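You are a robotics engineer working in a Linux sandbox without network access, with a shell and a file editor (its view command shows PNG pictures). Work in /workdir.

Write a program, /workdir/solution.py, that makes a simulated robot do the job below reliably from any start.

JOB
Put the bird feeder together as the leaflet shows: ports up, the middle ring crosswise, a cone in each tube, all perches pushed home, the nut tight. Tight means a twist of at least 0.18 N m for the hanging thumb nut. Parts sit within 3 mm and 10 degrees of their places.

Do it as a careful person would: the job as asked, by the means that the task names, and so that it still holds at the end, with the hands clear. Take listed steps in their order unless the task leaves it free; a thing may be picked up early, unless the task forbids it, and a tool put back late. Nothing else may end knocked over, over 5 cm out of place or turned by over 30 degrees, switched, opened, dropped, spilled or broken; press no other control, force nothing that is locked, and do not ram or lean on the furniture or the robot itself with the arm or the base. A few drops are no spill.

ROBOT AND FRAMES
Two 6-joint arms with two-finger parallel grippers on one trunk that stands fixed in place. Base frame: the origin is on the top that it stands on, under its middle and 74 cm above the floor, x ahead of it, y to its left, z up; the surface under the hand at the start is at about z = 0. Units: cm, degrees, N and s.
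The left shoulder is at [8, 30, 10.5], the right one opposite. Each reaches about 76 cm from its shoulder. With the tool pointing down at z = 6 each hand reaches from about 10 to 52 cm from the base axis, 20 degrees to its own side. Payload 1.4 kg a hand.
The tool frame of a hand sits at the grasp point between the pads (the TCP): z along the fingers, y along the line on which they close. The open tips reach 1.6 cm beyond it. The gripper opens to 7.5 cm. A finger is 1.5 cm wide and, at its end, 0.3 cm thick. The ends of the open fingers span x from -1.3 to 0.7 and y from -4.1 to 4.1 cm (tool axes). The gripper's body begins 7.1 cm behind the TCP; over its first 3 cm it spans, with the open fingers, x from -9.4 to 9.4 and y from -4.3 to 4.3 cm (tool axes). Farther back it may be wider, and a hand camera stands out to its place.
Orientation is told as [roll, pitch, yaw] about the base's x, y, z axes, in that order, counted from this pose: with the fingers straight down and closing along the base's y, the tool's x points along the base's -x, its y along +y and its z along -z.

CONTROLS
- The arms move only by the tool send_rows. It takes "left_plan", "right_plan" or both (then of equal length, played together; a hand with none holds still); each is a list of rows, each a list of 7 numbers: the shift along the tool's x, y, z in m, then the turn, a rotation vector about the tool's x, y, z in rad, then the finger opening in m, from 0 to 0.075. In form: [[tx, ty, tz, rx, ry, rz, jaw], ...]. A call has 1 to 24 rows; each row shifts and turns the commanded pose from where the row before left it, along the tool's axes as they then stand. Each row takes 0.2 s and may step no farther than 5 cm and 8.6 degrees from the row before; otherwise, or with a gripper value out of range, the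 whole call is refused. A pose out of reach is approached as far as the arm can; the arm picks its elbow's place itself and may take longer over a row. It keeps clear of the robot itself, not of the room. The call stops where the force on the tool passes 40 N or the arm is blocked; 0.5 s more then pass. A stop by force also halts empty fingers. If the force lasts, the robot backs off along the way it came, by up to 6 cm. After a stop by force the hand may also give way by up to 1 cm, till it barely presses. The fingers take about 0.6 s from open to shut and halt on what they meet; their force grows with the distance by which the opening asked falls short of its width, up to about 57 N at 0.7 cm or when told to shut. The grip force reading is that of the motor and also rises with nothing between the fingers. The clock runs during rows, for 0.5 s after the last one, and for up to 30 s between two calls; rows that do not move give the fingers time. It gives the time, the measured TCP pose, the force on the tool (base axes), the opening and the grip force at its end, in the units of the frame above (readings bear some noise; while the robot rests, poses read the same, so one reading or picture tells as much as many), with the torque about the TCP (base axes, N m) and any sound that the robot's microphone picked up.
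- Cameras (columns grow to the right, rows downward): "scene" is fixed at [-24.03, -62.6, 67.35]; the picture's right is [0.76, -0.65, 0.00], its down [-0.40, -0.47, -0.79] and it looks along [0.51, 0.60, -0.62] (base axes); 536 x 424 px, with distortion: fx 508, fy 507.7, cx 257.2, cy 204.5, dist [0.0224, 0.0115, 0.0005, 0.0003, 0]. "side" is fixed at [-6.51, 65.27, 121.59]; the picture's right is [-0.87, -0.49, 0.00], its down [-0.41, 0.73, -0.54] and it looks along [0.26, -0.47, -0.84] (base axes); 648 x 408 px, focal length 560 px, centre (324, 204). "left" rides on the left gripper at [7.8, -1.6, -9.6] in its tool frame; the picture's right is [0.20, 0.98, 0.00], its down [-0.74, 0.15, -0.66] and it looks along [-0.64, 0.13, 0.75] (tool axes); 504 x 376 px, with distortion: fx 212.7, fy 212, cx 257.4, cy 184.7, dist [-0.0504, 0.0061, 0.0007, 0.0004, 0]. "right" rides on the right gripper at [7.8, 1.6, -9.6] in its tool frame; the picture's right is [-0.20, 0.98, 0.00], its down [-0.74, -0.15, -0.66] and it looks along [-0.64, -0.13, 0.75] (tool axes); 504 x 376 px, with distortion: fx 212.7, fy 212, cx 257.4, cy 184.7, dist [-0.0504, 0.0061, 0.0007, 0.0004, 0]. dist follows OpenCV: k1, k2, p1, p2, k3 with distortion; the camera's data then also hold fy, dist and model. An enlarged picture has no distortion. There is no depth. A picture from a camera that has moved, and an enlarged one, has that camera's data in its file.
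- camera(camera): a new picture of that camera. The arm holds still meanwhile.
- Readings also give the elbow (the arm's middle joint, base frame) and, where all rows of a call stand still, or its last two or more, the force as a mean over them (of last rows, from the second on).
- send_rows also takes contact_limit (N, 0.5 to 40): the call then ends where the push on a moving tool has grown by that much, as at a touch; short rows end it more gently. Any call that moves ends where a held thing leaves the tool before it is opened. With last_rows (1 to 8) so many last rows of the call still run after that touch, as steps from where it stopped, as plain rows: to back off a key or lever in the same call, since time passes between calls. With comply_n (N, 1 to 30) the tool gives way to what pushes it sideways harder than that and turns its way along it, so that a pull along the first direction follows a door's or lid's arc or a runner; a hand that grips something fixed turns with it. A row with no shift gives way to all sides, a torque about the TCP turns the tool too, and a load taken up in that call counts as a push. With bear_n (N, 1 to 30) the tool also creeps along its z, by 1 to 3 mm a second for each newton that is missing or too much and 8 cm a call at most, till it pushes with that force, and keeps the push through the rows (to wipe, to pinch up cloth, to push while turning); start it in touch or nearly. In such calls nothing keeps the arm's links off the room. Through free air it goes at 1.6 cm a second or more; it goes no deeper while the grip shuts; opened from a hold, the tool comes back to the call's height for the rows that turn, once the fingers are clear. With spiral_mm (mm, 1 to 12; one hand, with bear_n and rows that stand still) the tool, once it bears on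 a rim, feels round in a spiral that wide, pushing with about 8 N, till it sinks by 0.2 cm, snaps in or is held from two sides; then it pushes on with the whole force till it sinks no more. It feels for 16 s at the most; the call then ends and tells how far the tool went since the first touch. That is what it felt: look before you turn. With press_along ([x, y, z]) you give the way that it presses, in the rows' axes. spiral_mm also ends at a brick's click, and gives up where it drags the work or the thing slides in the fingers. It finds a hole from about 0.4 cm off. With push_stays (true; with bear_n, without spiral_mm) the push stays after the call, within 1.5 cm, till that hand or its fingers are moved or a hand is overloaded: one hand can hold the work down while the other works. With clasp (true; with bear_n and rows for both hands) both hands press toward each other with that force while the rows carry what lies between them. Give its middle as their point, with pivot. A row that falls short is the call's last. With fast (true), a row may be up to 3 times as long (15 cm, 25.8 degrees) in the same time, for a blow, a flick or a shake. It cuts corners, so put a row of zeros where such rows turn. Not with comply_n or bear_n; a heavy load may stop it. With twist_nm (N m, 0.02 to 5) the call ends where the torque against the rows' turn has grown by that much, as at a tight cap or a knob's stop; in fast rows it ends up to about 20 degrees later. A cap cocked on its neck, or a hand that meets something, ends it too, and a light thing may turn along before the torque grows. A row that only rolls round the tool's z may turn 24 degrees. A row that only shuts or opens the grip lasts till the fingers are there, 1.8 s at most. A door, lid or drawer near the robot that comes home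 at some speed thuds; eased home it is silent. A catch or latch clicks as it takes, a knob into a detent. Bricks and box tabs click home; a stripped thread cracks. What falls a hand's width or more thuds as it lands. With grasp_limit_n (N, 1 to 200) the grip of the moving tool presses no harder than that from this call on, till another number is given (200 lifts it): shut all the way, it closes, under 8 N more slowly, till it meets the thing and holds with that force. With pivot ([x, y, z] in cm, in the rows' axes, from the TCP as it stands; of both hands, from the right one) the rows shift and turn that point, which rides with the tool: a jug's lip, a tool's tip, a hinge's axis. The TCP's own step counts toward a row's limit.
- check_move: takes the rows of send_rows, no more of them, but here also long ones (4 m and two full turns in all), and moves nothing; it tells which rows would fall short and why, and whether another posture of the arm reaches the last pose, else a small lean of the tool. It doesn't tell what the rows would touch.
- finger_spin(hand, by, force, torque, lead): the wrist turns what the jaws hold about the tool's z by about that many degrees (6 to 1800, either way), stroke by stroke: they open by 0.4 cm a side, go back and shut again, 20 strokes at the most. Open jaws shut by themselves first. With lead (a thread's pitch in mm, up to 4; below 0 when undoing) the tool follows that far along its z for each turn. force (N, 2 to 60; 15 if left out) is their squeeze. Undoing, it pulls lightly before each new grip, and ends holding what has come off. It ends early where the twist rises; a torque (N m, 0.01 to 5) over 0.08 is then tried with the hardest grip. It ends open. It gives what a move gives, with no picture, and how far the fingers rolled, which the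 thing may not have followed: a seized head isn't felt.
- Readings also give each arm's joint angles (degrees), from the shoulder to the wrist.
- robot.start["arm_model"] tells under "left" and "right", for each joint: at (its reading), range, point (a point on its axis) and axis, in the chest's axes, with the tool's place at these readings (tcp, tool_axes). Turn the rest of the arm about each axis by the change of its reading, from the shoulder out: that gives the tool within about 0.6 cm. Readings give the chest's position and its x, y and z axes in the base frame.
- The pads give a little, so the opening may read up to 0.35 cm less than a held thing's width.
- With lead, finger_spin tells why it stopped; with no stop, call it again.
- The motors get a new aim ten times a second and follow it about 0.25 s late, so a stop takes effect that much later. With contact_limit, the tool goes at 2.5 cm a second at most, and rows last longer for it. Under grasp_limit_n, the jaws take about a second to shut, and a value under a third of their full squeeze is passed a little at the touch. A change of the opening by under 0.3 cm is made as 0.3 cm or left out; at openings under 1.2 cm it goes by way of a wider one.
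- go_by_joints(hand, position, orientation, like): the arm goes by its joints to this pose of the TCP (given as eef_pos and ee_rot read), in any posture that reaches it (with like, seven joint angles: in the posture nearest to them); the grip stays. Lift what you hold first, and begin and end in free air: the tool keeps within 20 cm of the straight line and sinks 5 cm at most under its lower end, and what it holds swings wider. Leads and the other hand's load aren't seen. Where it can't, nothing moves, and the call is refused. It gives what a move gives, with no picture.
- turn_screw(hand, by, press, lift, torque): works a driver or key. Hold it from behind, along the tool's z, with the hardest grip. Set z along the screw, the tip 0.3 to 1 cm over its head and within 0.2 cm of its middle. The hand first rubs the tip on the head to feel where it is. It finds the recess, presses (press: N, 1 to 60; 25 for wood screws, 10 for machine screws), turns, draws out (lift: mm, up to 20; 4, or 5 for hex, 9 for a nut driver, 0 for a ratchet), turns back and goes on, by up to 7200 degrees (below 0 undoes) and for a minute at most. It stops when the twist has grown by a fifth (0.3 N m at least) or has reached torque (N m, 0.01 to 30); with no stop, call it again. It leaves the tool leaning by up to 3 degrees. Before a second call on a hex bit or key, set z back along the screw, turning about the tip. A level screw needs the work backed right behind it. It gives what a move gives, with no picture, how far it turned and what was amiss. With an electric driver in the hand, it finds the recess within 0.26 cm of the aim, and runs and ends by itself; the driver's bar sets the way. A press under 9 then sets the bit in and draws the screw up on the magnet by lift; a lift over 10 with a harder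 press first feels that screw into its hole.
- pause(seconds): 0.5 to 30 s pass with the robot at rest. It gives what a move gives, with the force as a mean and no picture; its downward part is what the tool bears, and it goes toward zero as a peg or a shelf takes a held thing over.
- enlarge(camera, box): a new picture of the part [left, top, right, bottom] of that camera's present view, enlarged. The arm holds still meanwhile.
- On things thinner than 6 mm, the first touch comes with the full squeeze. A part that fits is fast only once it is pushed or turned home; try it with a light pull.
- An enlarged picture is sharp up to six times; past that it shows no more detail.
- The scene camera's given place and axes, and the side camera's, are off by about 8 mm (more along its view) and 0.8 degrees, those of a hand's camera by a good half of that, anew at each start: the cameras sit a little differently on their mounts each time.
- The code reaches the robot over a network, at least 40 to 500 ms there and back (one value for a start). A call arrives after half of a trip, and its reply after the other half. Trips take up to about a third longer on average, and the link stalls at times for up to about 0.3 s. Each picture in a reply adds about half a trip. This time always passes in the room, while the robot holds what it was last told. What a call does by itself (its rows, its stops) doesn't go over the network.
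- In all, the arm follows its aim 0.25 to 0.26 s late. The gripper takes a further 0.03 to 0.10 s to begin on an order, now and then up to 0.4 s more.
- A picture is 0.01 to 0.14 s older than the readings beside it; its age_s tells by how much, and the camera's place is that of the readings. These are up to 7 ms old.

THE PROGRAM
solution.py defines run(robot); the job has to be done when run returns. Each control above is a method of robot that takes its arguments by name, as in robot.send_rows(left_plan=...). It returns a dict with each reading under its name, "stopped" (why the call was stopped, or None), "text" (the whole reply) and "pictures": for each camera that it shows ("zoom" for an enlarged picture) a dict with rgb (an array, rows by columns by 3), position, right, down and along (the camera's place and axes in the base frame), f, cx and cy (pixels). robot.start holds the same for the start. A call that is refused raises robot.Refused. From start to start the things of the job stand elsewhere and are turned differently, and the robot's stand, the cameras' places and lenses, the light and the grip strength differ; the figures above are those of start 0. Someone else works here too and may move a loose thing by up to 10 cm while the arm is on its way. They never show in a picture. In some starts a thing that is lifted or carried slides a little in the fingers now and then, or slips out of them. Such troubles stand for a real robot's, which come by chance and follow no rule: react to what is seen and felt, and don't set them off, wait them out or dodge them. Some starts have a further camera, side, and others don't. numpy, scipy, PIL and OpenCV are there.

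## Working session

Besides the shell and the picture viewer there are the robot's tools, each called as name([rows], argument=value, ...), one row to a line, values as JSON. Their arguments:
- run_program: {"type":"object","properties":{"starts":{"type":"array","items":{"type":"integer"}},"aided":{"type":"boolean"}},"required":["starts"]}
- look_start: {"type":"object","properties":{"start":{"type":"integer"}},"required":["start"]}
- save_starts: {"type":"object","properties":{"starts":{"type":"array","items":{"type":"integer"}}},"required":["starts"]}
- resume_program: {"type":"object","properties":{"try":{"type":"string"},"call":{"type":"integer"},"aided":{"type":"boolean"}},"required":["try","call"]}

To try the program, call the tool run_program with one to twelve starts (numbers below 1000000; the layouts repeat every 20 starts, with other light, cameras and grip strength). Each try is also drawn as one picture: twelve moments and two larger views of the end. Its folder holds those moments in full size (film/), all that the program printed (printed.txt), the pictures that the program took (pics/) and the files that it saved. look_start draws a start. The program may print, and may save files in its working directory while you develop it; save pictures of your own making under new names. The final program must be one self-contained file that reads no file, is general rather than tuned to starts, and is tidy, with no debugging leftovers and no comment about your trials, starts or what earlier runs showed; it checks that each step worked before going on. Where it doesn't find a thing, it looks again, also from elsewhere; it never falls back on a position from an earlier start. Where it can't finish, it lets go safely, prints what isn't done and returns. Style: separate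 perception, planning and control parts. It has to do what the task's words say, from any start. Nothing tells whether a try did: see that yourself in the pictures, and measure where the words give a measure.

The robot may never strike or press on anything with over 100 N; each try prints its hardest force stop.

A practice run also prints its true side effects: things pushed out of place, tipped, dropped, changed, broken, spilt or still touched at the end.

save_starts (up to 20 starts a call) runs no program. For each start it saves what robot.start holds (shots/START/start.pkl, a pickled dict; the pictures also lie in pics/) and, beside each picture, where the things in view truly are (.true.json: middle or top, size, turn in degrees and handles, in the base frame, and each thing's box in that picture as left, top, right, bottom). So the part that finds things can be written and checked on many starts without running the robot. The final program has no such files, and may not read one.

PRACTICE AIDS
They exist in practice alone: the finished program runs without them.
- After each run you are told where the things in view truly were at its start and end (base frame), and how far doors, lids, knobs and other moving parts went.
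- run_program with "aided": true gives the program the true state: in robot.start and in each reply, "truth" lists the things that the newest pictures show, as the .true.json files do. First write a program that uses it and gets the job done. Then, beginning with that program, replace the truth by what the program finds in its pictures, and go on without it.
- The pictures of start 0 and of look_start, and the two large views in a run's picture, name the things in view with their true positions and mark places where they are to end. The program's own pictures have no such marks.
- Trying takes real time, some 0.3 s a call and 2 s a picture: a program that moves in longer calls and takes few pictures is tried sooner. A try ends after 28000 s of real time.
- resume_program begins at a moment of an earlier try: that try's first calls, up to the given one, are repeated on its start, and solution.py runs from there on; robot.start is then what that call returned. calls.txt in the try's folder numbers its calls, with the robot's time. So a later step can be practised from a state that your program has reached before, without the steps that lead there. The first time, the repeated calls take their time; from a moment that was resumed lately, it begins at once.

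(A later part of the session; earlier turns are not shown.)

```bash
cd /workdir; sed -n 280,311p src/17_parts.py; sed -n 1,146p src/40_find.py
```

```text
        self.forks = filled + [old for old in self.forks if all(norm((old - new)[:3, 3]) > 2 for new in filled)]
        prongs = list(itertools.product((-2.6, -2.2, 2.2, 2.6), (-0.65, 0.65), (-0.9, -0.1)))
        self.fixtures = np.concatenate([self.leaflet] + rims + [transform(pose, prongs) for pose in self.forks])

    def vacant(self, point, room):
        """Whether the point is that far from all known parts, and neither on a tray's rim nor under the leaflet."""
        for part in self.parts:
            x, y, z = transform(inverse(part.place), point) - part.kind.middle
            outside = max(np.hypot(x, y) - part.kind.radius, abs(z) - part.kind.height / 2)
            distances = norm(part.points - point, axis=1)[part.points[:, 2] > 0.55]
            if (outside < room and part is not self.base) or np.any(distances < room + 0.5):
                return False
        return (abs(self.inside_trays(point[None])[0]) > 0.4
                and norm((self.leaflet - point)[:, :2], axis=1).min() > room + 1.5)


FINGER = blocks([(-9.5, 0.6, 0.53, 2.39, -6.15), (-9.5, 0.6, 0.45, 2.39, -5.0),
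                 (-5.25, 0.6, 0.33, 1.66, -3.15), (-3.15, 0.58, 0.18, 0.8, -1.0),
                 (-0.68, 0.56, 0.0, 0.34, 1.58)])
FINGERS = {1: Shape(FINGER, spacing=0.15), -1: Shape(FINGER[:, ::-1] * [1, -1, 1], spacing=0.15)}
FINGER_TIPS = 1.3 * Z
FINGER_GREY = 64
PALM_EDGE = np.array([-9.4, 0, -6.2])
PALM = Shape(blocks([(-4.4, -4.4, 0, 0, -20), (-7.3, -1.5, -2.9, 2.9, -20), (-9.4, 0.7, -4.3, 4.3, -9),
                     (-9.4, 0.7, -4.3, 4.3, -6.2), (-4.4, -4.4, 0, 0, -6.2)]))


def hand_shapes(tool, opening):
    """The (shape, pose) that make up a hand."""
    return [(finger, tool @ shift(side * opening / 2 * Y)) for side, finger in FINGERS.items()] + [
        (PALM, tool)]



# ======================================================================================
# Perception: finding the things
# ======================================================================================

CELL = 0.25
TABLE = np.dstack([*np.mgrid[-8:62:CELL, -76:76:CELL], np.zeros((280, 608))])
TEAL = (135, 0.07, 0.45), (212, 0.38, 1)
STANDING = doubt([0.5, 0.5, 0.15], [1, 1, 8])
RESTING = doubt([0.5, 0.5, 0.25], [0.3, 0.3, 6])
UPRIGHT = doubt([0.5, 0.5, 0.25], 0.3)
TUMBLED = doubt(0.5, 8)
IN_HAND = doubt([0.3, 0.1, 0.3], [3, 6, 5])
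PITCHES = (0, -3, 3, -6, 6, -9, 9, -13, 13)


def coloured(view, colour):
    """1 for each pixel of that colour, else 0."""
    return np.float32(cv2.inRange(view.hsv, *map(np.float32, colour)) > 0)


def striped(view, colour):
    """The same for narrow stripes alone that are paler than their ground, as a perch is on the wooden table."""
    red = cv2.blur(np.log1p(np.float32(view.rgb[..., 0])), (3, 3))
    return coloured(view, colour) * (cv2.morphologyEx(red, cv2.MORPH_TOPHAT, np.ones((11, 11))) > 0.2)


def colour_map(views, colour, height, marked=coloured):
    """For each cell of the table, the share of the views that show the colour at that height."""
    cells, votes, weights = TABLE + height * Z, 0, 0
    for view in views:
        pixels, rays = view.project(cells), view.eye - cells
        weight = read_pixels(view.free, pixels) * (-rays @ view.pose[:3, 2] > 1)
        weight *= np.maximum(rays[..., 2], 0) / norm(rays, axis=2) ** 3 * view.focal[0] ** 2
        votes, weights = votes + weight * read_pixels(marked(view, colour), pixels), weights + weight
    return np.float32(votes / (weights + 2))


def spot_dish(views):
    """Roughly where the base stands, by its wide green dish; None if no view shows it."""
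    window = round(1.4 * DISH_RADIUS / CELL)
    share = cv2.blur(colour_map(views, BASE.colour, 1.2), (window, window))
    share[(TABLE[..., 0] < 12) | (TABLE[..., 0] > 52) | (np.abs(TABLE[..., 1]) > 45)] = 0
    print("dish", share.max())  # DEV
    return TABLE.reshape(-1, 3)[share.argmax()] if share.max() > 0.45 else None


def find_trays(views):
    """The corners of each tray, anticlockwise."""
    teal = np.uint8(colour_map(views, TEAL, TRAY_RIM - 0.2) > 0.5)
    teal = cv2.morphologyEx(teal, cv2.MORPH_CLOSE, np.ones((3, 3)))
    trays = []
    for outline in cv2.findContours(teal.T.copy(), cv2.RETR_EXTERNAL, cv2.CHAIN_APPROX_SIMPLE)[0]:
        if cv2.contourArea(outline) * CELL ** 2 > 300:
            middle, sides, angle = cv2.minAreaRect(np.float32(TABLE[0, 0, :2] + CELL * outline))
            sides = np.clip(TRAY_SIDES[np.argsort(sides)], np.subtract(sides, 1), sides)
            trays.append(cv2.boxPoints((middle, tuple(sides), angle)).astype(float))
    return trays


def colour_spots(kind, rest, views):
    """Places where something of the kind's colour and size lies in that way, the likeliest first."""
    marked = striped if rest is PERCH.rests[-1] else coloured
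    share = colour_map(views, kind.colour, TRAY_FLOOR + transform(rest, kind.middle)[2], marked)
    wider = round((2 * kind.radius + 1.5) / CELL)
    share = cv2.morphologyEx(share, cv2.MORPH_TOPHAT, np.ones((wider, wider)))
    share = cv2.GaussianBlur(share, (0, 0), 0.5 * kind.span / CELL)
    peaks = (share == cv2.dilate(share, np.ones((9, 9)))) & (share > 0.25 * kind.radius / kind.span)
    return TABLE[peaks][np.argsort(-share[peaks])]


def best_views(views, point, count):
    """The views that show the point in most detail."""
    showing = [view for view in views if unhidden(point[None], view, view.blinds)[0]]
    return sorted(showing, key=lambda view: norm(point - view.eye) / view.focal[0])[:count]


def ways_to_lie(kind, rests, spot):
    return [shift(spot) @ turn(Z, yaw) @ rest for rest in rests
            for yaw in range(0, kind.period if rest[2, 2] == 1 else 180 if kind in (PERCH, TUBE) else 360, 10)]


def match_near(kind, rests, spot, views, radius, heights=(0,)):
    """How well the views show such a part lying within radius of the spot, or so high over it, and its pose."""
    step = np.clip(kind.radius / 6, 0.2, 0.3)
    offsets = np.concatenate([lattice(X, Y, radius, step) + height * Z for height in heights])
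    return best_match(kind.shape, ways_to_lie(kind, rests, spot), views, offsets, 0.6 * step)


def match_tumbled(spot, views, radius):
    """The same for a ring that may be turned any way: first by its round body, then with its sockets."""
    body = RING.shape.only(norm(RING.shape.marks[:, :2], axis=1) < RING.radius + 0.02)
    offsets = np.concatenate([lattice(X, Y, radius, 0.33) + height * Z for height in (0, 0.45)])
    matches = [best_match(body, [shift(spot) @ RING.grounded(turn(Z, yaw) @ turn(X, lean))], views, offsets, 0.2)
               for lean in range(0, 91, 15) for yaw in np.arange(0, 360, 15 / np.sin(np.radians(lean + 1)))]
    poses = [pose @ over @ turn(Z, spin) for _, pose in sorted(matches, key=lambda match: -match[0])[:3]
             for over in (np.eye(4), RING_FLIP) for spin in range(0, 180, 10)]
    return best_match(RING.shape, poses, views, cube(0.3, 0.15), 0.15)


def find_ring(ring, spot, views):
    """A guess, from close views, at the way in which a ring lies near the spot: as before, upright or anyhow."""
    _, pose = match_tumbled(spot, views, 3.5)
    foot = np.r_[transform(pose, RING.middle)[:2], spot[2]]
    poses = [find_lying(ring, views).pose, *(match_near(kind, RING.rests, foot, views, 1)[1] for kind in RINGS[::2]),
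             *(pose @ over @ turn(Z, spin) for over in (np.eye(4), RING_FLIP) for spin in (-4, 4, 90))]
    guesses = [Guess(RING.shape, pose, TUMBLED) for pose in poses]
    for guess, reach in itertools.product(guesses, (0.2, 0.1)):
        fit([guess], views, reach)
    for g in guesses: print("   ring", transform(g.pose, RING.middle), g.pose[:3, 2], g.pose[:3, 0], "%.2f" % g.support)  # DEV
    return max(guesses, key=lambda guess: guess.support + 0.015 * guess.pose[2, 2])


def loop_score(pose, views):
    """How well the views show the wire loop on a nut in that pose."""
    whole = NUT.shape.joined(LOOP)
    loop = whole.only(whole.marks[:, 2] > NUT.height + 0.5)
    return best_match(loop, [pose @ turn(Z, roll) for roll in range(0, 180, 10)], views, cube(0.1, 0.1), 0.05)[0]


def find_loose_nut(spot, views):
    """A guess, from close views, at the way in which the nut lies near the spot."""
    matches = [best_match(NUT.shape, [pose], views, slab(1.8, 0.15), 0.1) for pose in ways_to_lie(NUT, NUT.rests, spot)]
    guesses = [Guess(NUT.shape, pose, RESTING) for _, pose in sorted(matches, key=lambda match: -match[0])[:8]]
    for guess in guesses:
        fit([guess], views)
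    best = max(guesses, key=lambda guess: guess.support)
    flipped = Guess(NUT.shape, best.pose @ shift(2 * Z) @ turn(X, 180), RESTING)
    fit([flipped], views)
    print("   resting", [(round(heading(g.pose[:3, 2])) if abs(g.pose[2, 2]) < 0.9 else "up", round(float(g.support), 2), round(float(loop_score(g.pose, views)), 2)) for g in (best, flipped)])  # DEV
    return max(best, flipped, key=lambda guess: guess.support + loop_score(guess.pose, views))


def tint(kind, pose, views):
    """The share of such a part's surface that has its colour in the views."""
    points, shares = transform(pose, kind.shape.sample(300)), [np.zeros(1)]
    for view in views:
        pixels = view.project(points[unhidden(points, view, [*view.blinds, (kind.shape, pose)])])
        if len(pixels):
            shares.append(read_pixels(coloured(view, kind.colour), pixels[None])[0])
    return np.concatenate(shares).mean()


def candidates(kind, anyhow, views, scene):
    """(score, pose) for places where a part of the kind may lie as usual, or anyhow; the best first."""
```

```bash
cd /workdir; cat src/70_work.py
```

```text
# ======================================================================================
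# Control: looking round and handling things
# ======================================================================================

class Bench:
    """The two arms, what they know of the room, and the ways in which they keep that up to date."""

    def __init__(self, robot):
        self.robot = robot
        self.arms = left, right = Arm(robot, "left"), Arm(robot, "right")
        left.partner, right.partner = right, left
        self.fixed = {name: View(picture) for name, picture in robot.start["pictures"].items()
                      if name in ("scene", "side")}
        self.watching = {}              # those of them that are aligned with the hands' reckoning
        self.scene = None
        self.surveyed = False
        self.unfound = Counter()        # the lost parts that have been searched for in vain
        DEV.arms = self.arms  # DEV

    def make_way(self, arm, postures):
        """Takes the other arm aside if it is near any of these postures."""
        other = arm.partner
        if any(q is None for q in postures):
            raise Trouble(f"no fitting posture for the {arm.name} arm")
        if min(arms_gap(arm, q, other.q) for q in postures) < 2.5:
            self.go(other, sidestep(Space(other, self.scene, partner=[arm.q, *postures])), polite=False)

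    def go(self, arm, q, polite=True):
        """Takes the arm to a posture through free air."""
        if q is None:
            raise Trouble(f"no fitting posture for the {arm.name} arm")
        if polite:
            self.make_way(arm, [q])
        arm.anchor()
        space = Space(arm, self.scene)
        way = space.route(arm.q_goal, q, 2.5) or space.route(arm.q_goal, q, 1.2)
        if way is None:
            raise Trouble(f"no free way for the {arm.name} arm")
        self.follow(arm, way)
        arm.trim()

    def follow(self, arm, way):
        """Goes through the waypoints, with an eye on the base where they lead near it."""
        rod = balls(transform(self.scene.base.place, np.linspace(0 * Z, ROD_TOP * Z, 8)), 0)
        for goal in way:
            start = arm.q_goal
            for end in np.linspace(start, goal, int(travel(start, goal) / 22) + 2)[1:]:
                hands = np.concatenate([Body(arm, mid).hand for mid in np.linspace(arm.q_goal, end, 3)])
                if gap_between(hands, rod) < (10 if arm.calibrated else 13) and travel(start, goal) > 1:
                    self.check_base()
                arm.sweep([end], rest=0)

    def check_base(self):
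        """Makes sure that the base still stands where it did, if any camera can see it."""
        base = self.scene.base
        points = base.points[::40]
        bodies = {arm: Body(arm, arm.q, arm.width).all for arm in self.arms}
        hands = [blind for arm in self.arms for blind in hand_shapes(arm.place, arm.width)]
        options = []
        riding = {arm: arm.prospect(arm.place, arm.width) for arm in self.arms if arm.calibrated}
        for camera, view in {**self.watching, **riding}.items():
            spheres = np.concatenate([body for arm, body in bodies.items() if arm is not camera]
                                     + [balls(part.points[::4], 0.6) for part in self.scene.parts if part.carrier])
            seen = unhidden(points, view, hands) & ~screened(points, view.eye, spheres)
            options.append((seen.mean() + 0.15 * (camera in self.arms), camera))
        share, camera = max(options, key=lambda option: option[0])
        if share > 0.5:
            pose = base_shift(base, camera.look() if camera in self.arms else self.look_from(camera, self.round_base()))
            if pose is not None:
                base.pose = pose
                raise Trouble("the base has been moved")
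        else: DEV.notes.append(("shift", DEV.calls, "none", 0, 0, np.zeros(3)))  # DEV

    def look_from(self, name, points=None):
        """A picture of a fixed camera, enlarged to frame the points if there are any."""
        view = take_picture(self.robot, name, None if points is None else self.fixed[name].frame(points))
        view.pose = self.fixed[name].pose
        DEV.view(None, view, DEV.last)  # DEV
        return view

    def align_cameras(self):
        """Shifts the fixed cameras so that they show the base where it is reckoned to be."""
        base, self.watching = self.scene.base, {}
        for name, camera in self.fixed.items():
            score, pose = match_base(base, self.look_from(name, self.round_base()), 8, 0.25)
            print("   align", name, round(score, 2), pose[:3, 3] - base.place[:3, 3])  # DEV
            if score > 0.25:
                camera.move(base.place @ inverse(pose))
                self.watching[name] = camera

    def round_base(self):
        """Points of the room within which the base may be moved."""
        return np.concatenate([self.scene.base.points[::40] + offset for offset in lattice(X, Y, 8, 8)])

    def look_round(self, postures):
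        """Views from those of each arm's postures that it can get to."""
        views = []
        for arm, wanted in postures.items():
            for q in tour(arm.q, wanted) + [arm.home]:
                space = Space(arm, self.scene)
                way = space.route(arm.q_goal, q, 3.5) if space.clearance(q) > 1 else None
                if way:
                    self.follow(arm, way)
                    play({arm: []}, 1)
                    views.append(arm.look())
        return views

    def table_postures(self, arm):
        """Postures from which the arm's camera shows the table on its side of the base."""
        scene, points = self.scene, TABLE[::12, ::12].reshape(-1, 3) + Z
        aside = (points[:, 1] - scene.base.place[1, 3]) * np.sign(arm.foot[1])
        points = points[(aside > -8) & (aside < 52) & scene.in_field(points - 3 * X) & (points[:, 0] < 52)
                        & (norm(points - arm.foot, axis=1) < 56)]
        return survey_postures(Space(arm, scene), points, 12 if scene.nearest > 0 else 17)

    def spot_base(self):
        """Roughly where the base stands. If need be the hands turn on the spot to look for it."""
        for angle in (0, 35, -70):
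            for arm in self.arms:
                arm.swing(arm.goal[:3, 3], angle)
            views = [self.look_from(name) for name in self.fixed]
            for arm in self.arms:
                views.append(arm.look())
                arm.lens.free = views[-1].free
            if (dish := spot_dish(views)) is not None:
                return dish
        raise Trouble("the base is nowhere to be seen")

    def survey(self):
        """Looks all over the table, calibrates the arms by it, and finds what stands there."""
        scene = self.scene = self.scene or Scene(self.arms, Part(BASE, shift(self.spot_base())))
        dish = scene.base.place[:3, 3]
        self.align_cameras()
        front = max(arm.motors.forward(arm.home)[0, 3] for arm in self.arms) + 13
        wall = (front, 0, 15) + lattice(Y, Z / 4, 70, 2)
        scene.fixtures = np.r_[wall, (35, 0, 3.5) + lattice(X / 3, Y, 70, 2),
                               dish + Shape(lathe([(7, 0), (7, ROD_TOP), (0, ROD_TOP)])).sample(600)]
        rod = dish + np.outer((10, 18, 25), Z)
        views = self.look_round({arm: self.table_postures(arm) + survey_postures(Space(arm, scene), rod, 3, (40, 65))
                                 for arm in self.arms})
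        self.check_base()
        pairs = match_views(views)
        for arm, calibration in zip(self.arms, calibrate_arms(self.arms, views, pairs)):
            arm.adopt(*calibration)
        self.reframe(np.eye(4), views)
        leaning = find_base(views, 2)
        scene.base.pose = shift(leaning[:3, 3] * (1, 1, 0))
        self.reframe(scene.base.pose @ turn(Z, heading(leaning[:3, 0])) @ inverse(leaning), views)
        board = find_leaflet(triangulate(views, pairs))
        scene.leaflet = wall if board is None else board
        self.take_stock(views)
        self.align_cameras()
        self.surveyed = True

    def reframe(self, change, views):
        for arm in self.arms:
            arm.chain.move(change)
            for view in views:
                if view.hand == arm.name:
                    arm.locate(view)

    def take_stock(self, views):
        """Finds the trays, makes sure of the known parts, and seeks the others."""
        scene = self.scene
        scene.trays = max(find_trays(views), scene.trays, key=len)
        for part in scene.parts[1:]:
            guess = find_lying(part, best_views(views, part.middle, 5))
            part.pose = guess.pose
            if guess.support < part.kind.proof:
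                scene.lose(part)
            elif part.kind in RINGS[:-1]:
                count_perches(part, views)
        for anyhow, kind in itertools.product((False, True), dict.fromkeys(KIT)):
            for guess in seek(kind, anyhow, views, scene) if scene.lost[kind] else ():
                scene.parts.append(Part(kind, guess.pose))
                if kind is RING:
                    count_perches(scene.parts[-1], views)
        change = np.eye(4) if self.surveyed else table_tilt(scene)
        self.reframe(change, views)
        for part in scene.parts:
            part.pose = scene.rested(part.kind, change @ part.pose)
        scene.note_fixtures()
        self.unfound = scene.lost
        print("   lost", [kind.name for kind in scene.lost.elements()])  # DEV

    def search(self):
        """Looks all over the table again, after a miss also beside the robot, and stands up any tumbled ring."""
        scene = self.scene
        known = [part for part in scene.parts if not part.tumbled]
        if self.unfound:
            scene.nearest, scene.refuted = -8, scene.refuted[1:]
        for arm in self.arms:
            self.go(arm, arm.home)
        self.take_stock(self.look_round({arm: self.table_postures(arm) for arm in self.arms}))
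        for ring in [part for part in scene.parts if part.kind in RINGS and part not in known]:
            for turns_left in (3, 2, 1, 0):
                if not (self.inspect_ring(ring) and ring.tumbled and turns_left):
                    break
                self.put(self.fetch([ring], self.arms), spare_place(scene, ring))

    def square_up(self):
        """Finds the base's place, and how its square rod is turned, from several sides."""
        base, whole, tops = self.scene.base, [], []
        for arm, aside in itertools.product(self.arms, (-20, 15)):
            marks = transform(base.place, np.outer((0, 12, ROD_TOP), Z))
            wanted = direction(heading(arm.foot - marks[0]) + aside)
            q = lookout(Space(arm, self.scene), marks, (24, 32),
                        lambda eye: 1 - angle_between((eye - marks[0]) * (1, 1, 0), wanted) / 60)
            if q is not None:
                self.go(arm, q)
                self.check_base()
                whole.append(arm.look(base.surroundings(2)))
                tops.append(arm.look(transform(base.place, np.outer((14, 26), Z))))
        if len(whole) < 2:
            raise Trouble("the base can't be seen from two sides")
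        guess = find_stack(base, whole, 3, 90)
        if guess.support < BASE.proof:
            base.pose = find_strayed_base(base, [arm.look() for arm in self.arms] + list(map(self.look_from, self.watching)))
            raise Trouble("the base isn't where it was")
        rods = [Guess(BASE.shape, guess.pose @ turn(Z, yaw), doubt(0.1, [0.3, 0.3, 8]))
                for yaw in range(-45, 45, 15) if base.kind is BASE]
        for rod in rods:
            fit([rod], tops, 0.12)
        print("   yaw", guess.pose[:3, 3], round(guess.support, 2), [(round(heading(g.pose[:3, 0])), round(float(g.support), 2)) for g in rods])  # DEV
        best = max(rods, key=lambda rod: rod.support, default=guess)
        base.pose = shift(guess.pose[:3, 3] * (1, 1, 0)) @ turn(Z, heading(best.pose[:3, 0]))

    def views_of(self, arm, points, distances, liking, count=1):
        """Enlarged pictures of the points from up to so many different sides."""
        middle, views = points.mean(0), []

        def novelty(eye):
            return liking(eye) * (min([40] + [angle_between(eye - middle, view.eye - middle) for view in views]) / 40) ** 2

        for _ in range(count):
            q = lookout(Space(arm, self.scene), points, distances, novelty)
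            if q is not None:
                self.go(arm, q)
                views.append(arm.look((points[:, None] + cube(2, 2)).reshape(-1, 3)))
        return views

    def views_over(self, points):
        """Close views from above of points on the table, with the other hand out of the way."""
        middle, base = points.mean(0), self.scene.base
        stack = rod_of_balls(base.place[:3, 3], transform(base.place, 19 * Z), 8, RING.radius)

        def liking(eye):
            return unit(eye - middle)[2] - screened(points, eye, stack).mean() / 2

        for arm in sorted(self.arms, key=lambda arm: norm(arm.foot - middle)):
            if norm((arm.partner.place[:3, 3] - middle)[:2]) < 15:
                self.go(arm.partner, arm.partner.home)
            if views := self.views_of(arm, points, (17, 30), liking, 2):
                for view in views:
                    view.blinds.append((base.kind.shape, base.place))
                return views
        raise Trouble("no hand can look at a part from above")

    def inspect_nut(self, nut):
        """Takes a close look at how the nut lies."""
        views = self.views_over(nut.middle + lattice(X, Y, 2, 2))
        guess = find_loose_nut(self.scene.under(nut.middle), views)
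        if guess.support < NUT.proof:
            self.scene.refute(nut)
            raise Trouble("the nut isn't where it was")
        nut.pose = guess.pose

    def inspect_ring(self, ring):
        """Takes a close look at how a ring lies and which perches it has; tells whether it is there."""
        views = self.views_over(transform(ring.place, np.linspace((-7, 0, 2), (7, 0, 2), 5)))
        guess = find_ring(ring, self.scene.under(ring.middle), views)
        if guess.support < RING.proof + 0.05:
            self.scene.refute(ring)
            return False
        ring.pose = guess.pose
        count_perches(ring, views)
        ring.pose = self.scene.rested(ring.kind, ring.pose)
        return True

    def see_lying(self, arm, part):
        """Corrects the place of a part that lies before the arm's camera."""
        guess = find_lying(part, [arm.look(part.surroundings(1.8))])
        if guess.support < max(part.kind.proof, 0.42):
            self.scene.refute(part)
            raise Trouble(f"the {part.kind.name} isn't where it was")
        part.place = guess.pose

    def see_held(self, part):
        """Corrects the place of a part in the fingers."""
        guess = find_held(part, part.carrier.look(part.surroundings(0.8)))
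        if guess.support < part.kind.proof or not part.carrier.grips(part):
            raise Trouble(f"the {part.kind.name} doesn't sit in the fingers")
        part.place = guess.pose

    def grasp(self, arm, part):
        arm.set_jaw(0, grasp_limit_n=part.kind.squeeze)
        if part.kind is PERCH and arm.width > PERCH.width + 0.16:      # its fork is caught too
            print("   width", arm.width)  # DEV
            arm.set_jaw(opening_for(PERCH))
            arm.line(shift(0.2 * Z) @ arm.goal @ shift(0.2 * X))
            arm.set_jaw(0)
        if not arm.grips(part):
            print("   width", arm.width)  # DEV
            if arm.width < 0.3:
                self.scene.lose(part)
            arm.set_jaw(opening_for(part.kind))
            raise Trouble(f"the fingers missed the {part.kind.name}")
        part.origin, part.taken_by, part.carrier = part.place, arm.place, arm
        part.reset_in_hand()

    def take(self, arm, part, tool):
        """Picks a part up with the hand in that pose."""
        grasp = inverse(part.place) @ tool
        arm.set_jaw(viewing_opening(part.kind))
        self.make_way(arm, [arm.chain.reach(HOVER @ tool), arm.chain.reach(tool)])
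        self.go(arm, arm.chain.reach(HOVER @ tool))
        self.see_lying(arm, part)
        tool = part.place @ grasp
        arm.jaw = opening_for(part.kind)
        arm.line(HOVER @ tool, rest=1)
        with arm.backing_out():
            arm.settle(tool, 0.12)
            self.grasp(arm, part)
            arm.line(HOVER @ tool, rest=1)
        self.see_held(part)

    def fetch(self, parts, arms):
        """Takes the handiest of these parts from above, after moving aside what lies in the way."""
        for moves_left in (2, 1, 0):
            ease, arm, part, tool = from_above(self.scene, parts, arms)
            if ease:
                print("   fetch", arm.name, round(ease, 2))  # DEV
                self.take(arm, part, tool)
                return part
            if not moves_left or (other := obstacle(self.scene, parts, arms)) is None:
                break
            print("   clearing", other.kind.name, other.middle)  # DEV
            self.put(self.fetch([other], self.scene.free_arms), spare_place(self.scene, other))
        for part in parts:
            self.scene.refute(part)
        raise Trouble("no part that is needed next can be grasped")

    def let_go(self, part, way_out):
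        """Opens the fingers and takes the hand off by that shift."""
        arm = part.carrier
        part.pose, part.carrier = part.place, None
        arm.set_jaw(opening_for(part.kind))
        arm.line(way_out @ arm.goal)
        arm.jaw = OPEN

    def put(self, part, place):
        """Sets a held part down."""
        arm, tool = part.carrier, place @ inverse(part.pose)
        self.make_way(arm, [arm.chain.reach(HOVER @ tool), arm.chain.reach(tool)])
        self.go(arm, arm.chain.reach(HOVER @ tool))
        with suppress(Trouble):
            self.see_held(part)
            if Space(arm, self.scene, without=[part]).comfort(shift(0.5 * Z) @ place @ inverse(part.pose)):
                tool = place @ inverse(part.pose)
        arm.touch_down(tool)
        self.let_go(part, HOVER)
        part.pose = place
```

```bash
cd /workdir; cat src/80_job.py
```

```text
# ======================================================================================
# The job
# ======================================================================================

ATTEMPTS = 8
MOST_STROKES = 45
TIGHT = 0.28                            # N m, well over what the nut needs
FLEX = 0.055                            # cm for each N by which two arms bend beyond their readings


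class Assembly(Bench):
    """Builds the feeder in the order of the leaflet."""

    def __init__(self, robot):
        super().__init__(robot)
        self.over_rod = False           # whether a part has come near the rod since the last was seated
        self.skew = None                # how the two arms' reckonings differed when they last looked together
        self.foot_height = 0.0          # how high the base seems to stand to the hand that watches the rod

    def loose(self, *kinds):
        """The loose parts of the first of these kinds of which there are any."""
        for _ in range(3):
            for kind in kinds:
                parts = [part for part in self.scene.parts if part.kind is kind and not part.tumbled]
                if parts:
                    return parts
            self.search()
        raise Trouble(f"no {kinds[0].name} to be found")

    def sight_socket(self, perch, ring, mouth, loose):
        """The socket's mouth as the perch's arm has to reckon it, and the perch's tip from there."""
        own = perch.carrier.look(np.r_[perch.points, [ring.middle]])
        other = ring.carrier.look(np.r_[perch.points, ring.surroundings(0)])
        seen_perch, seen_ring, self.skew = relate(perch, ring, own, other, None if loose else self.skew, loose)
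        if seen_perch.support < 0.9 * PERCH.proof or seen_ring.support < RING.proof:
            raise Trouble("a perch and its ring aren't to be seen together")
        if loose:
            perch.place = seen_perch.pose
        e = inverse(seen_ring.pose @ mouth) @ seen_perch.pose; print("   rel", e[:3, 3], np.degrees(e[:2, 2]))  # DEV
        return seen_ring.pose @ mouth, (inverse(seen_ring.pose @ mouth) @ seen_perch.pose)[:3, 3]

    def press(self, perch, socket, stages):
        """Presses the perch into the socket with one (force, depth) after the other."""
        pusher, holder = perch.carrier, perch.carrier.partner
        for force, depth in stages:
            tool = socket @ shift(-(depth + FLEX * force) * Z) @ inverse(perch.pose)
            pusher.exert(-force * socket[:3, 2], socket[:3, 3])
            holder.exert(force * socket[:3, 2], socket[:3, 3])
            play({pusher: pusher.path_through([tool]), holder: [holder.q_goal]}, 1)

    def start_perch(self, perch, ring, mouth):
        """Gets the perch's tip into the socket, whose pose it returns.

        A perch that slides right in under a light push hasn't been taken by the fit, so it is started anew.
        """
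        pusher, socket, slides = perch.carrier, ring.place @ mouth, 0
        for attempt in range(12):
            pusher.settle(socket @ shift((0.8 if attempt else 1.3) * Z) @ inverse(perch.pose))
            socket, tip = self.sight_socket(perch, ring, mouth, True)
            if norm(tip[:2]) < 0.3:
                pusher.settle(socket @ shift(0.3 * Z) @ inverse(perch.pose), 0.1)
                self.press(perch, socket, [(0, 0.3), (4, 0.5)])
                _, tip = self.sight_socket(perch, ring, mouth, False)
                if tip[2] < -0.95 and slides < 2:
                    slides += 1
                    self.press(perch, socket, [(0, 0), (0, -1), (0, -2)])
                    pusher.line(socket @ shift(PERCH_CLEAR * Z) @ inverse(perch.pose))
                elif norm(tip[:2]) < 0.18 and tip[2] < -0.16:
                    return socket
                else:
                    self.press(perch, socket, [(0, 0)])
        raise Trouble("a perch didn't find its socket")

    def measure_perch(self, ring, side):
        """How deep the perch is in its socket, as the free hand sees it; 0 if it isn't there."""
        arm, socket = ring.carrier.partner, ring.place @ socket_pose(side, 0)
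        marks, eyes, depth = transform(socket, np.outer((0.5, 3, 5.5), Z)), [], 0
        blinds = [(RING.shape, ring.place), *hand_shapes(ring.carrier.place, ring.carrier.width)]

        def liking(eye):
            return 1 - 1.5 * abs(unit(eye - marks[2]) @ socket[:3, 2]) - any(norm(eye - used) < 8 for used in eyes)

        while len(eyes) < 2 and depth < PERCH_HOME:
            self.go(arm, lookout(Space(arm, self.scene), marks, (19, 27), liking, blinds), polite=False)
            view = arm.look(np.r_[ring.surroundings(0.5), [transform(socket, 7 * Z)]])
            depth = max(depth, perch_depth(ring, side, view))
            eyes.append(view.eye)
        return depth

    def push_in(self, perch, socket, most):
        """Pushes a started perch in with up to that force and lets go of it. Returns where the hand did so."""
        pusher = perch.carrier
        most = min(most, *(arm.strength(socket[:3, 2], socket[:3, 3]) for arm in self.arms))
        print("   most", round(most, 1))  # DEV
        with suppress(Trouble):
            self.press(perch, socket, [(0.35 * most, 0.7), (0.6 * most, 1.1), (0.8 * most, 1.4), (most, 1.5),
                                       (0.5 * most, 1.5), (3, 1.5)])
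        pusher.set_jaw(opening_for(PERCH))
        self.press(perch, socket, [(0, 1.5)])
        tool = pusher.goal
        self.let_go(perch, shift(-3 * tool[:3, 2]))
        return tool

    def push_home(self, perch, ring, side, socket):
        """Pushes a started perch in, and again harder while it is seen to stand out too far."""
        pusher, before = perch.carrier, ring.kind
        tool = self.push_in(perch, socket, PERCH_PUSH)
        self.scene.lose(perch)
        ring.kind = RINGS[RINGS.index(before) + 1]
        for most in (31, 35, 35, None):
            depth = self.measure_perch(ring, side)
            if not depth:
                ring.kind = before
                raise Trouble("a perch isn't in its socket")
            if depth >= PERCH_HOME:
                return
            if most:
                self.go(pusher, pusher.chain.reach(tool @ shift(-3 * Z)), polite=False)
                pusher.set_jaw(opening_for(PERCH))
                pusher.settle(tool)
                self.grasp(pusher, perch)
                tool = self.push_in(perch, socket, most)
        print(f"Not done: a perch stands {10 * (SOCKET_DEPTH - depth):.0f} mm short of home.")

    def fit_perch(self, ring):
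        """Fetches a perch with the other hand and pushes it home in a held ring."""
        holder, pusher = ring.carrier, ring.carrier.partner
        side = 180 if ring.kind is RING else 0
        perch = self.fetch([part for part in self.scene.parts if part.kind is PERCH], [pusher])
        if perch.pose[0, 2] > 0:
            about = shift(PERCH_LENGTH * Z) @ turn(X, 180)
            perch.pose, perch.origin = perch.pose @ about, perch.origin @ about
        holder.set_jaw(0, grasp_limit_n=200)
        place, mouth = meeting(self.scene, ring, perch, side)
        self.go(holder, holder.chain.reach(place @ inverse(ring.pose)))
        self.see_held(ring)
        self.go(pusher, pusher.chain.reach(ring.place @ mouth @ shift(3 * Z) @ inverse(perch.pose)), polite=False)
        with pusher.backing_out():
            socket = self.start_perch(perch, ring, mouth)
        self.push_home(perch, ring, side, socket)

    def ready_ring(self):
        """A ring with both its perches."""
        if self.loose(*RINGS[::-1])[0].kind is not FULL_RING:
            perches = self.loose(PERCH)
            holders = [arm for arm in self.arms if from_above(self.scene, perches, [arm.partner])[0]]
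            ring = self.fetch(self.loose(*RINGS[::-1]), holders or self.arms)
            while ring.kind is not FULL_RING:
                self.fit_perch(ring)

    def take_for_rod(self, kind, seat):
        """Gets such a part into a hand in a way that suits the rod; returns it and its yaw there."""
        for least in (0.28, 0, 0, 0):
            parts = self.loose(kind)
            if kind is NUT:
                self.inspect_nut(parts[0])
            if kind is FULL_RING and parts[0].carrier is None:
                if not self.inspect_ring(parts[0]) or parts[0].kind is not kind or parts[0].tumbled:
                    raise Trouble("a ring doesn't stand there with both its perches")
            ways = threading_ways(self.scene, kind, self.scene.base.place @ seat)
            print("   ways", len(ways), round(ways[0][0], 2), ways[0][1].name, round(ways[0][3]))  # DEV
            if parts[0].carrier is None:
                ease, arm, part, part.pose, grasp, yaw = handiest(self.scene, parts, ways)
                if ease > least or ease > CHANCE.uniform(0.5, 1.2) * from_above(self.scene, parts, self.arms)[0]:
                    self.take(arm, part, part.pose @ grasp)
                    return part, yaw
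                parts = [self.fetch(parts, self.arms)]
            places = (staging_place(self.scene, parts[0], arm, grasp) for _, arm, grasp, _ in ways[::8])
            place = next((place for place in places if place is not None), None)
            self.put(parts[0], spare_place(self.scene, parts[0]) if place is None else place)
        raise Trouble(f"no way to take the {kind.name} to the rod")

    def see_base(self, arm, angle=16):
        """Corrects the place of the base, which may have turned by up to that angle."""
        base = self.scene.base
        guess = find_stack(base, [arm.look(base.surroundings(2.5))], angle=angle)
        if guess.support < BASE.proof:
            raise Trouble("the base isn't where it was")
        base.pose = shift(guess.pose[:3, 3] * (1, 1, 0)) @ turn(Z, heading(guess.pose[:3, 0]))
        self.foot_height = guess.pose[2, 3]

    def take_places(self, arm, tools):
        """Brings a hand to the first of its poses at the rod, and the other where it sees the rod from the side."""
        foot, postures = self.scene.base.place[:3, 3], [arm.chain.reach(tool) for tool in tools]
        self.make_way(arm, postures)
        self.go(arm, postures[0])

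        def liking(eye):
            return (0.4 + 0.6 * abs(unit((eye - foot) * (1, 1, 0)) @ tools[0][:3, 1]) ** 2
                    - abs(eye[2] - ROD_TOP + 4) / 60 - max(0, 20 - norm((eye - foot)[:2])) / 15)

        marks = foot + np.r_[np.linspace(0 * Z, (ROD_TOP + 3) * Z, 12), ROD_TOP * Z + lattice(X, Y, 1.5, 1.5)]
        self.go(arm.partner, lookout(Space(arm.partner, self.scene, partner=postures), marks, (20, 32), liking), False)
        self.see_base(arm.partner)

    def sight_rod(self, part, height, skew=None):
        """The base's foot, by the rod at that height, as the arm that holds the part has to reckon it."""
        arm, base = part.carrier, self.scene.base
        points = np.r_[part.surroundings(0.3), transform(base.place, np.outer((height, max(height - 5, 0)), Z))]
        own, other = arm.look(points), arm.partner.look(points)
        other.move(shift(-self.foot_height * Z))
        seen_part, seen_base, self.skew = relate(part, base, own, other, skew, height=height)
        if seen_part.support < 0.7 * part.kind.proof or seen_base.support < BASE.proof:
            raise Trouble(f"the {part.kind.name} and the rod aren't to be seen together")
        part.place = seen_part.pose
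        foot = transform(seen_base.pose, height * Z) - height * Z
        print("   rel", part.place[:3, 3] - foot, np.degrees(part.place[:2, 2]))  # DEV
        return foot

    def thread(self, part, yaw):
        """Gets the held part onto the rod's tip. Returns the base's foot as its arm reckons it."""
        arm, foot, entry = part.carrier, self.scene.base.place[:3, 3], ROD_TOP - part.kind.bore
        trial = NUT_START + 0.3 if part.kind is NUT else entry - 0.8    # from there it comes off freely
        for attempt in range(8):
            arm.settle(holding(part, foot + (ROD_TOP + (0.5 if attempt else 1.2)) * Z, yaw))
            foot = self.sight_rod(part, ROD_TOP)
            if attempt and norm((part.place[:3, 3] - foot)[:2]) < 0.3:
                arm.settle(holding(part, foot + (entry + 0.25) * Z, yaw), 0.1)
                arm.line(holding(part, foot + trial * Z, yaw), 2)
                if arm.lag[2] > 0.3:
                    arm.bear_down((2, 0), part.middle)
                rod, spot = self.sight_rod(part, ROD_TOP, self.skew), part.place[:3, 3]
                if norm((spot - rod)[:2]) < 0.6 and spot[2] < entry + min(foot[2] - 0.3, rod[2] - 0.2):
                    return foot
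        raise Trouble(f"the {part.kind.name} didn't go over the rod")

    def feel_down(self, part, foot, heights, yaw):
        """Lowers a part from height to height; tells whether it went freely all the way."""
        for height in heights:
            part.carrier.line(holding(part, foot + height * Z, yaw), 5)
            if part.carrier.lag[2] > 0.55:
                print("   jam", height, part.carrier.lag)  # DEV
                return False
        return True

    def lower(self, part, foot, height, yaw, firmness=1.0):
        """Brings a threaded part down over the rod's shoulder to its seat at that height."""
        start = part.place[2, 3] - foot[2]
        heights = np.arange(min(ROD_SHOULDER + 0.9, start), max(ROD_SHOULDER - 2.2, height + 0.8), -0.7)
        for twist in (0, 6, -6, 12, -12):
            if self.feel_down(part, foot, heights, yaw + twist):
                break
        else:
            raise Trouble(f"the {part.kind.name} sticks on the rod")
        if part.kind is TUBE:
            foot, start = self.aim_tube(part, foot, height, yaw + twist), height + 0.9
        self.set_down(part, foot + height * Z, yaw + twist, firmness * part.kind.press, start - height)

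    def set_down(self, part, spot, yaw, force, highest):
        """Brings a part the last of its way, from that high at most, and presses it on its seat."""
        arm = part.carrier
        for rise, speed in ((1.1, 6), (0.7, 3), (0.3, 2)):
            arm.line(holding(part, spot + min(rise, highest) * Z, yaw), speed)
        arm.exert(-min(force, 3) * Z, part.middle)
        arm.line(holding(part, spot + min(0.1, highest) * Z, yaw), 2)
        arm.bear_down((0.6 * force, force, 0.4 * force, 0) if force > 3 else (0,), part.middle)

    def aim_tube(self, tube, foot, height, yaw):
        """The rod doesn't guide a tube, so it is aimed at the ring from just over it. Returns the base's foot."""
        for attempt in range(5):
            tube.carrier.settle(holding(tube, foot + (height + (1.05 if attempt else 1.3)) * Z, yaw), 0.1)
            foot = self.sight_rod(tube, height, self.skew)
            if attempt and norm((tube.place[:3, 3] - foot)[:2]) < 0.16:
                break
        return foot

    def draw_tube(self, tube, height, yaw):
        """Lifts a tube and tells whether it came out of its ring; if the ring comes along, both are pressed back."""
        spot = np.r_[tube.place[:2, 3], height]
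        tube.carrier.line(holding(tube, spot + 1.5 * Z, yaw), 3)
        with suppress(Trouble):
            self.sight_rod(tube, height)
            return True
        print("   ring came along")  # DEV
        self.set_down(tube, spot, yaw, RING.press, 1.1)
        return False

    def stroke(self, arm, spot, degrees, force):
        """Bears down on the gripped nut, so that the base stays put, and turns it; tells if it got tight."""
        arm.bear_down((0.4 * force, force), spot + Z)
        tight = arm.swing(spot, degrees, 25, twist_nm=TIGHT)
        print("   stroke", DEV.calls, tight, arm.lag, arm.force, arm.torque, [(t["centre"], t["yaw"], t["tilt"]) for t in DEV.true("base")])  # DEV
        arm.bear_down((0.4 * force, 0), spot + Z)
        return tight

    def leave(self, part):
        """Lets go of a part on the rod, where it has yet to be seen."""
        self.scene.lose(part)
        self.scene.unchecked = Part(part.kind, inverse(self.scene.base.place) @ part.place)
        self.let_go(part, shift(-min(part.kind.width / 2 + 3.3, 6) * part.carrier.place[:3, 2]))

    def bring(self, kind, seat):
        """Fetches such a part and leaves it on the rod."""
        if self.scene.lost - self.unfound:
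            self.search()
        if kind is FULL_RING:
            self.ready_ring()
        part, yaw = self.take_for_rod(kind, seat)
        arm, foot, height = part.carrier, self.scene.base.place[:3, 3], seat[2, 3]
        heights = np.linspace(ROD_TOP + 2.5, height, 5)
        yaws = stroke_range(self.scene, arm, inverse(part.pose), heights) if kind is NUT else [yaw]
        self.take_places(arm, [holding(part, foot + z * Z, yaws[0]) for z in heights]
                         + [holding(part, foot + height * Z, yaw) for yaw in yaws[::-6]])
        self.over_rod = True
        self.see_held(part)
        print("   palm", palm_gap(part).round(2))  # DEV
        with arm.backing_out():
            foot = self.thread(part, yaws[0])
            if height < PALM_LEVEL and palm_gap(part) < 0.6:
                raise Trouble(f"the {kind.name} sits too deep in the hand")
            if kind is not NUT:
                self.lower(part, foot, height, yaw)
        if kind is NUT:
            arm.line(holding(part, foot + height * Z, yaws[0]), 2)
            self.stroke(arm, foot + height * Z, 0.7 * (yaws[-1] - yaws[0]), 7)
        self.leave(part)

    def reseat(self, kind, seat, place, firmness):
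        """Takes hold of a part that is on the rod but off its seat, and presses it there."""
        arm, pose, tool, yaw = righting_way(self.scene, kind, self.scene.base.place @ seat, place)
        part = Part(kind, pose)
        self.take_places(arm, [tool @ shift(-5 * Z), tool])
        with arm.backing_out():
            arm.settle(tool)
            self.grasp(arm, part)
        self.scene.parts.append(part)
        if kind is not TUBE or self.draw_tube(part, seat[2, 3], yaw):
            self.see_held(part)
            self.lower(part, self.sight_rod(part, seat[2, 3]), seat[2, 3], yaw, firmness)
        self.leave(part)

    def see_threaded(self, kind, seat):
        """The pose of such a part on the rod, or None. Unless it is plainly seated, more views are taken."""
        base = self.scene.base
        part = Part(kind, base.place @ seat)
        marks = np.r_[part.middle + lattice(X, Y, kind.radius, kind.radius), [part.middle + 4 * Z, base.middle]]
        for count in (1, 2):
            views = [view for arm in self.arms for view in self.views_of(
                arm, marks, (17, 32), lambda eye: 1 - abs(unit(eye - part.middle)[2] - 0.3) / 3, count)]
            if not views:
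                raise Trouble("the rod can't be seen")
            guess = find_threaded(part, base, views)
            place = guess.pose if guess.support > max(kind.proof, 0.39) and tint(kind, guess.pose, views) > 0.25 else None
            if place is not None and is_seated(kind, inverse(part.place) @ place):
                break
        self.scene.unchecked = None if place is None else Part(kind, inverse(base.place) @ place)
        return place

    def mount(self, kind, height, angle):
        """Puts such a part on the rod, unless it is there already, and sees to it that it sits right."""
        base, seat = self.scene.base, shift(height * Z) @ turn(Z, angle)
        if not self.over_rod or not self.scene.lost[pieces_of(kind)[0]] or self.see_threaded(kind, seat) is None:
            self.bring(kind, seat)
        for firmness in (1.4, 1.8, 2.2):
            self.see_base(max(self.arms, key=lambda arm: norm(arm.place[:2, 3] - base.middle[:2])))
            place = self.see_threaded(kind, seat)
            print("   TRUE", [(t["name"][-5:], t["centre"], t["yaw"], t["tilt"]) for t in sorted(DEV.truth or [], key=lambda t: -t["centre"][2] - 99 * ("base" in t["name"])) if norm(t["centre"][:2] - base.middle[:2]) < 3][:3])  # DEV
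            if place is None:
                break
            if is_seated(kind, inverse(base.place @ seat) @ place):
                self.scene.pile(kind, seat, place[2, 3] - height)
                self.over_rod = False
                return
            self.reseat(kind, seat, place, firmness)
        raise Trouble(f"the {kind.name} isn't on its seat")

    def tighten(self):
        """Screws the nut down, stroke by stroke, till it is tight on the washer."""
        base = self.scene.base
        options = [(stroke_range(self.scene, arm, grasp_of(NUT, 0, tilt), (NUT_SEAT, NUT_START)), arm, tilt)
                   for arm in self.arms for tilt in (60, 52, 68)]
        yaws, arm, tilt = max(options, key=lambda option: len(option[0]))
        spot = transform(base.place, (NUT_SEAT + NUT_START) / 2 * Z)
        print("   strokes", arm.name, tilt, yaws[0], yaws[-1])  # DEV
        self.take_places(arm, [grasp_of(NUT, yaw, tilt, spot) for yaw in np.linspace(yaws[-1], yaws[0], 7)])
        stops, weight = 0, 16
        for _ in range(MOST_STROKES):
            views = [arm.look(spot + cube(2.5, 2.5))]
            arm.swing(spot, yaws[0] - heading(arm.goal[:3, 2]))
            nut, gap = find_screwed_nut(spot, base, views + [arm.look(spot + cube(2.5, 2.5))])
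            if nut.support < NUT.proof:
                raise Trouble("the nut isn't to be seen on the rod")
            spot, down = nut.pose[:3, 3], gap - self.scene.rise < 0.3
            arm.settle(grasp_of(NUT, yaws[0], tilt, spot), 0.12)
            arm.set_jaw(0, grasp_limit_n=40)
            stops = stops + 1 if self.stroke(arm, spot, yaws[-1] - yaws[0], weight if down else 7) else 0
            arm.set_jaw(opening_for(NUT))
            if _ % 5 == 4: DEV.check(self, "stroke%d" % _)  # DEV
            if down:
                before = heading(base.place[:3, 0])
                self.see_base(arm.partner, 90)
                if abs(wrapped(heading(base.place[:3, 0]) - before, 180)) > 12:     # it has turned along
                    weight = min(weight + 4, 26)
            if stops > 1:
                DEV.nut = arm, spot, yaws, tilt  # DEV
                arm.set_jaw(OPEN)
                if not down:
                    raise Trouble("the nut sticks above the washer")
                return
        raise Trouble("the nut doesn't get tight")

    def free_hands(self):
        """Sets down what the hands hold."""
        for arm in self.arms:
            part, arm.push = self.scene.held_by(arm), NO_PUSH
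            if part is None or arm.width < 0.3 or arm.jaw:
                arm.set_jaw(max(arm.jaw, arm.width + 1.8))
                self.scene.lose(part)
            elif norm((part.middle - self.scene.base.middle)[:2]) < 1.5 and part.place[2, 3] < ROD_TOP - 0.3:
                self.leave(part)
            else:
                part.reset_in_hand()
                self.put(part, spare_place(self.scene, part) if part.kind in RINGS else part.origin)
            arm.jaw = OPEN

    def persist(self, step, *arguments):
        """Does a step; after trouble it frees the hands, finds the base anew and does the step again."""
        for attempt in range(ATTEMPTS):
            try:
                if attempt and self.surveyed:
                    self.free_hands()
                    self.square_up()
                return step(*arguments)
            except Trouble as trouble:
                print("!!", DEV.calls, trouble)  # DEV
                DEV.check(self, "trouble")  # DEV
                last = trouble
        raise last

    def withdraw(self):
        """Frees both hands and takes them clear of the feeder."""
        for _ in range(3):
            with suppress(Trouble):
                self.free_hands()
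        for arm in self.arms:
            with suppress(Trouble):
                self.go(arm, arm.home)


def run(robot):
    job = Assembly(robot)
    steps = [("finding the parts", job.survey), ("finding the rod", job.square_up),
             *((f"mounting a {step[0].name}", job.mount, *step) for step in LEAFLET),
             ("tightening the nut", job.tighten)]
    try:
        while steps:
            job.persist(*steps[0][1:])
            del steps[0]
        print("The feeder is put together and its nut is tight.")
    except Trouble as trouble:
        print(f"Stopped, as {trouble}. Not done: {', '.join(step[0] for step in steps)}.")
    if job.scene:
        job.withdraw()
```

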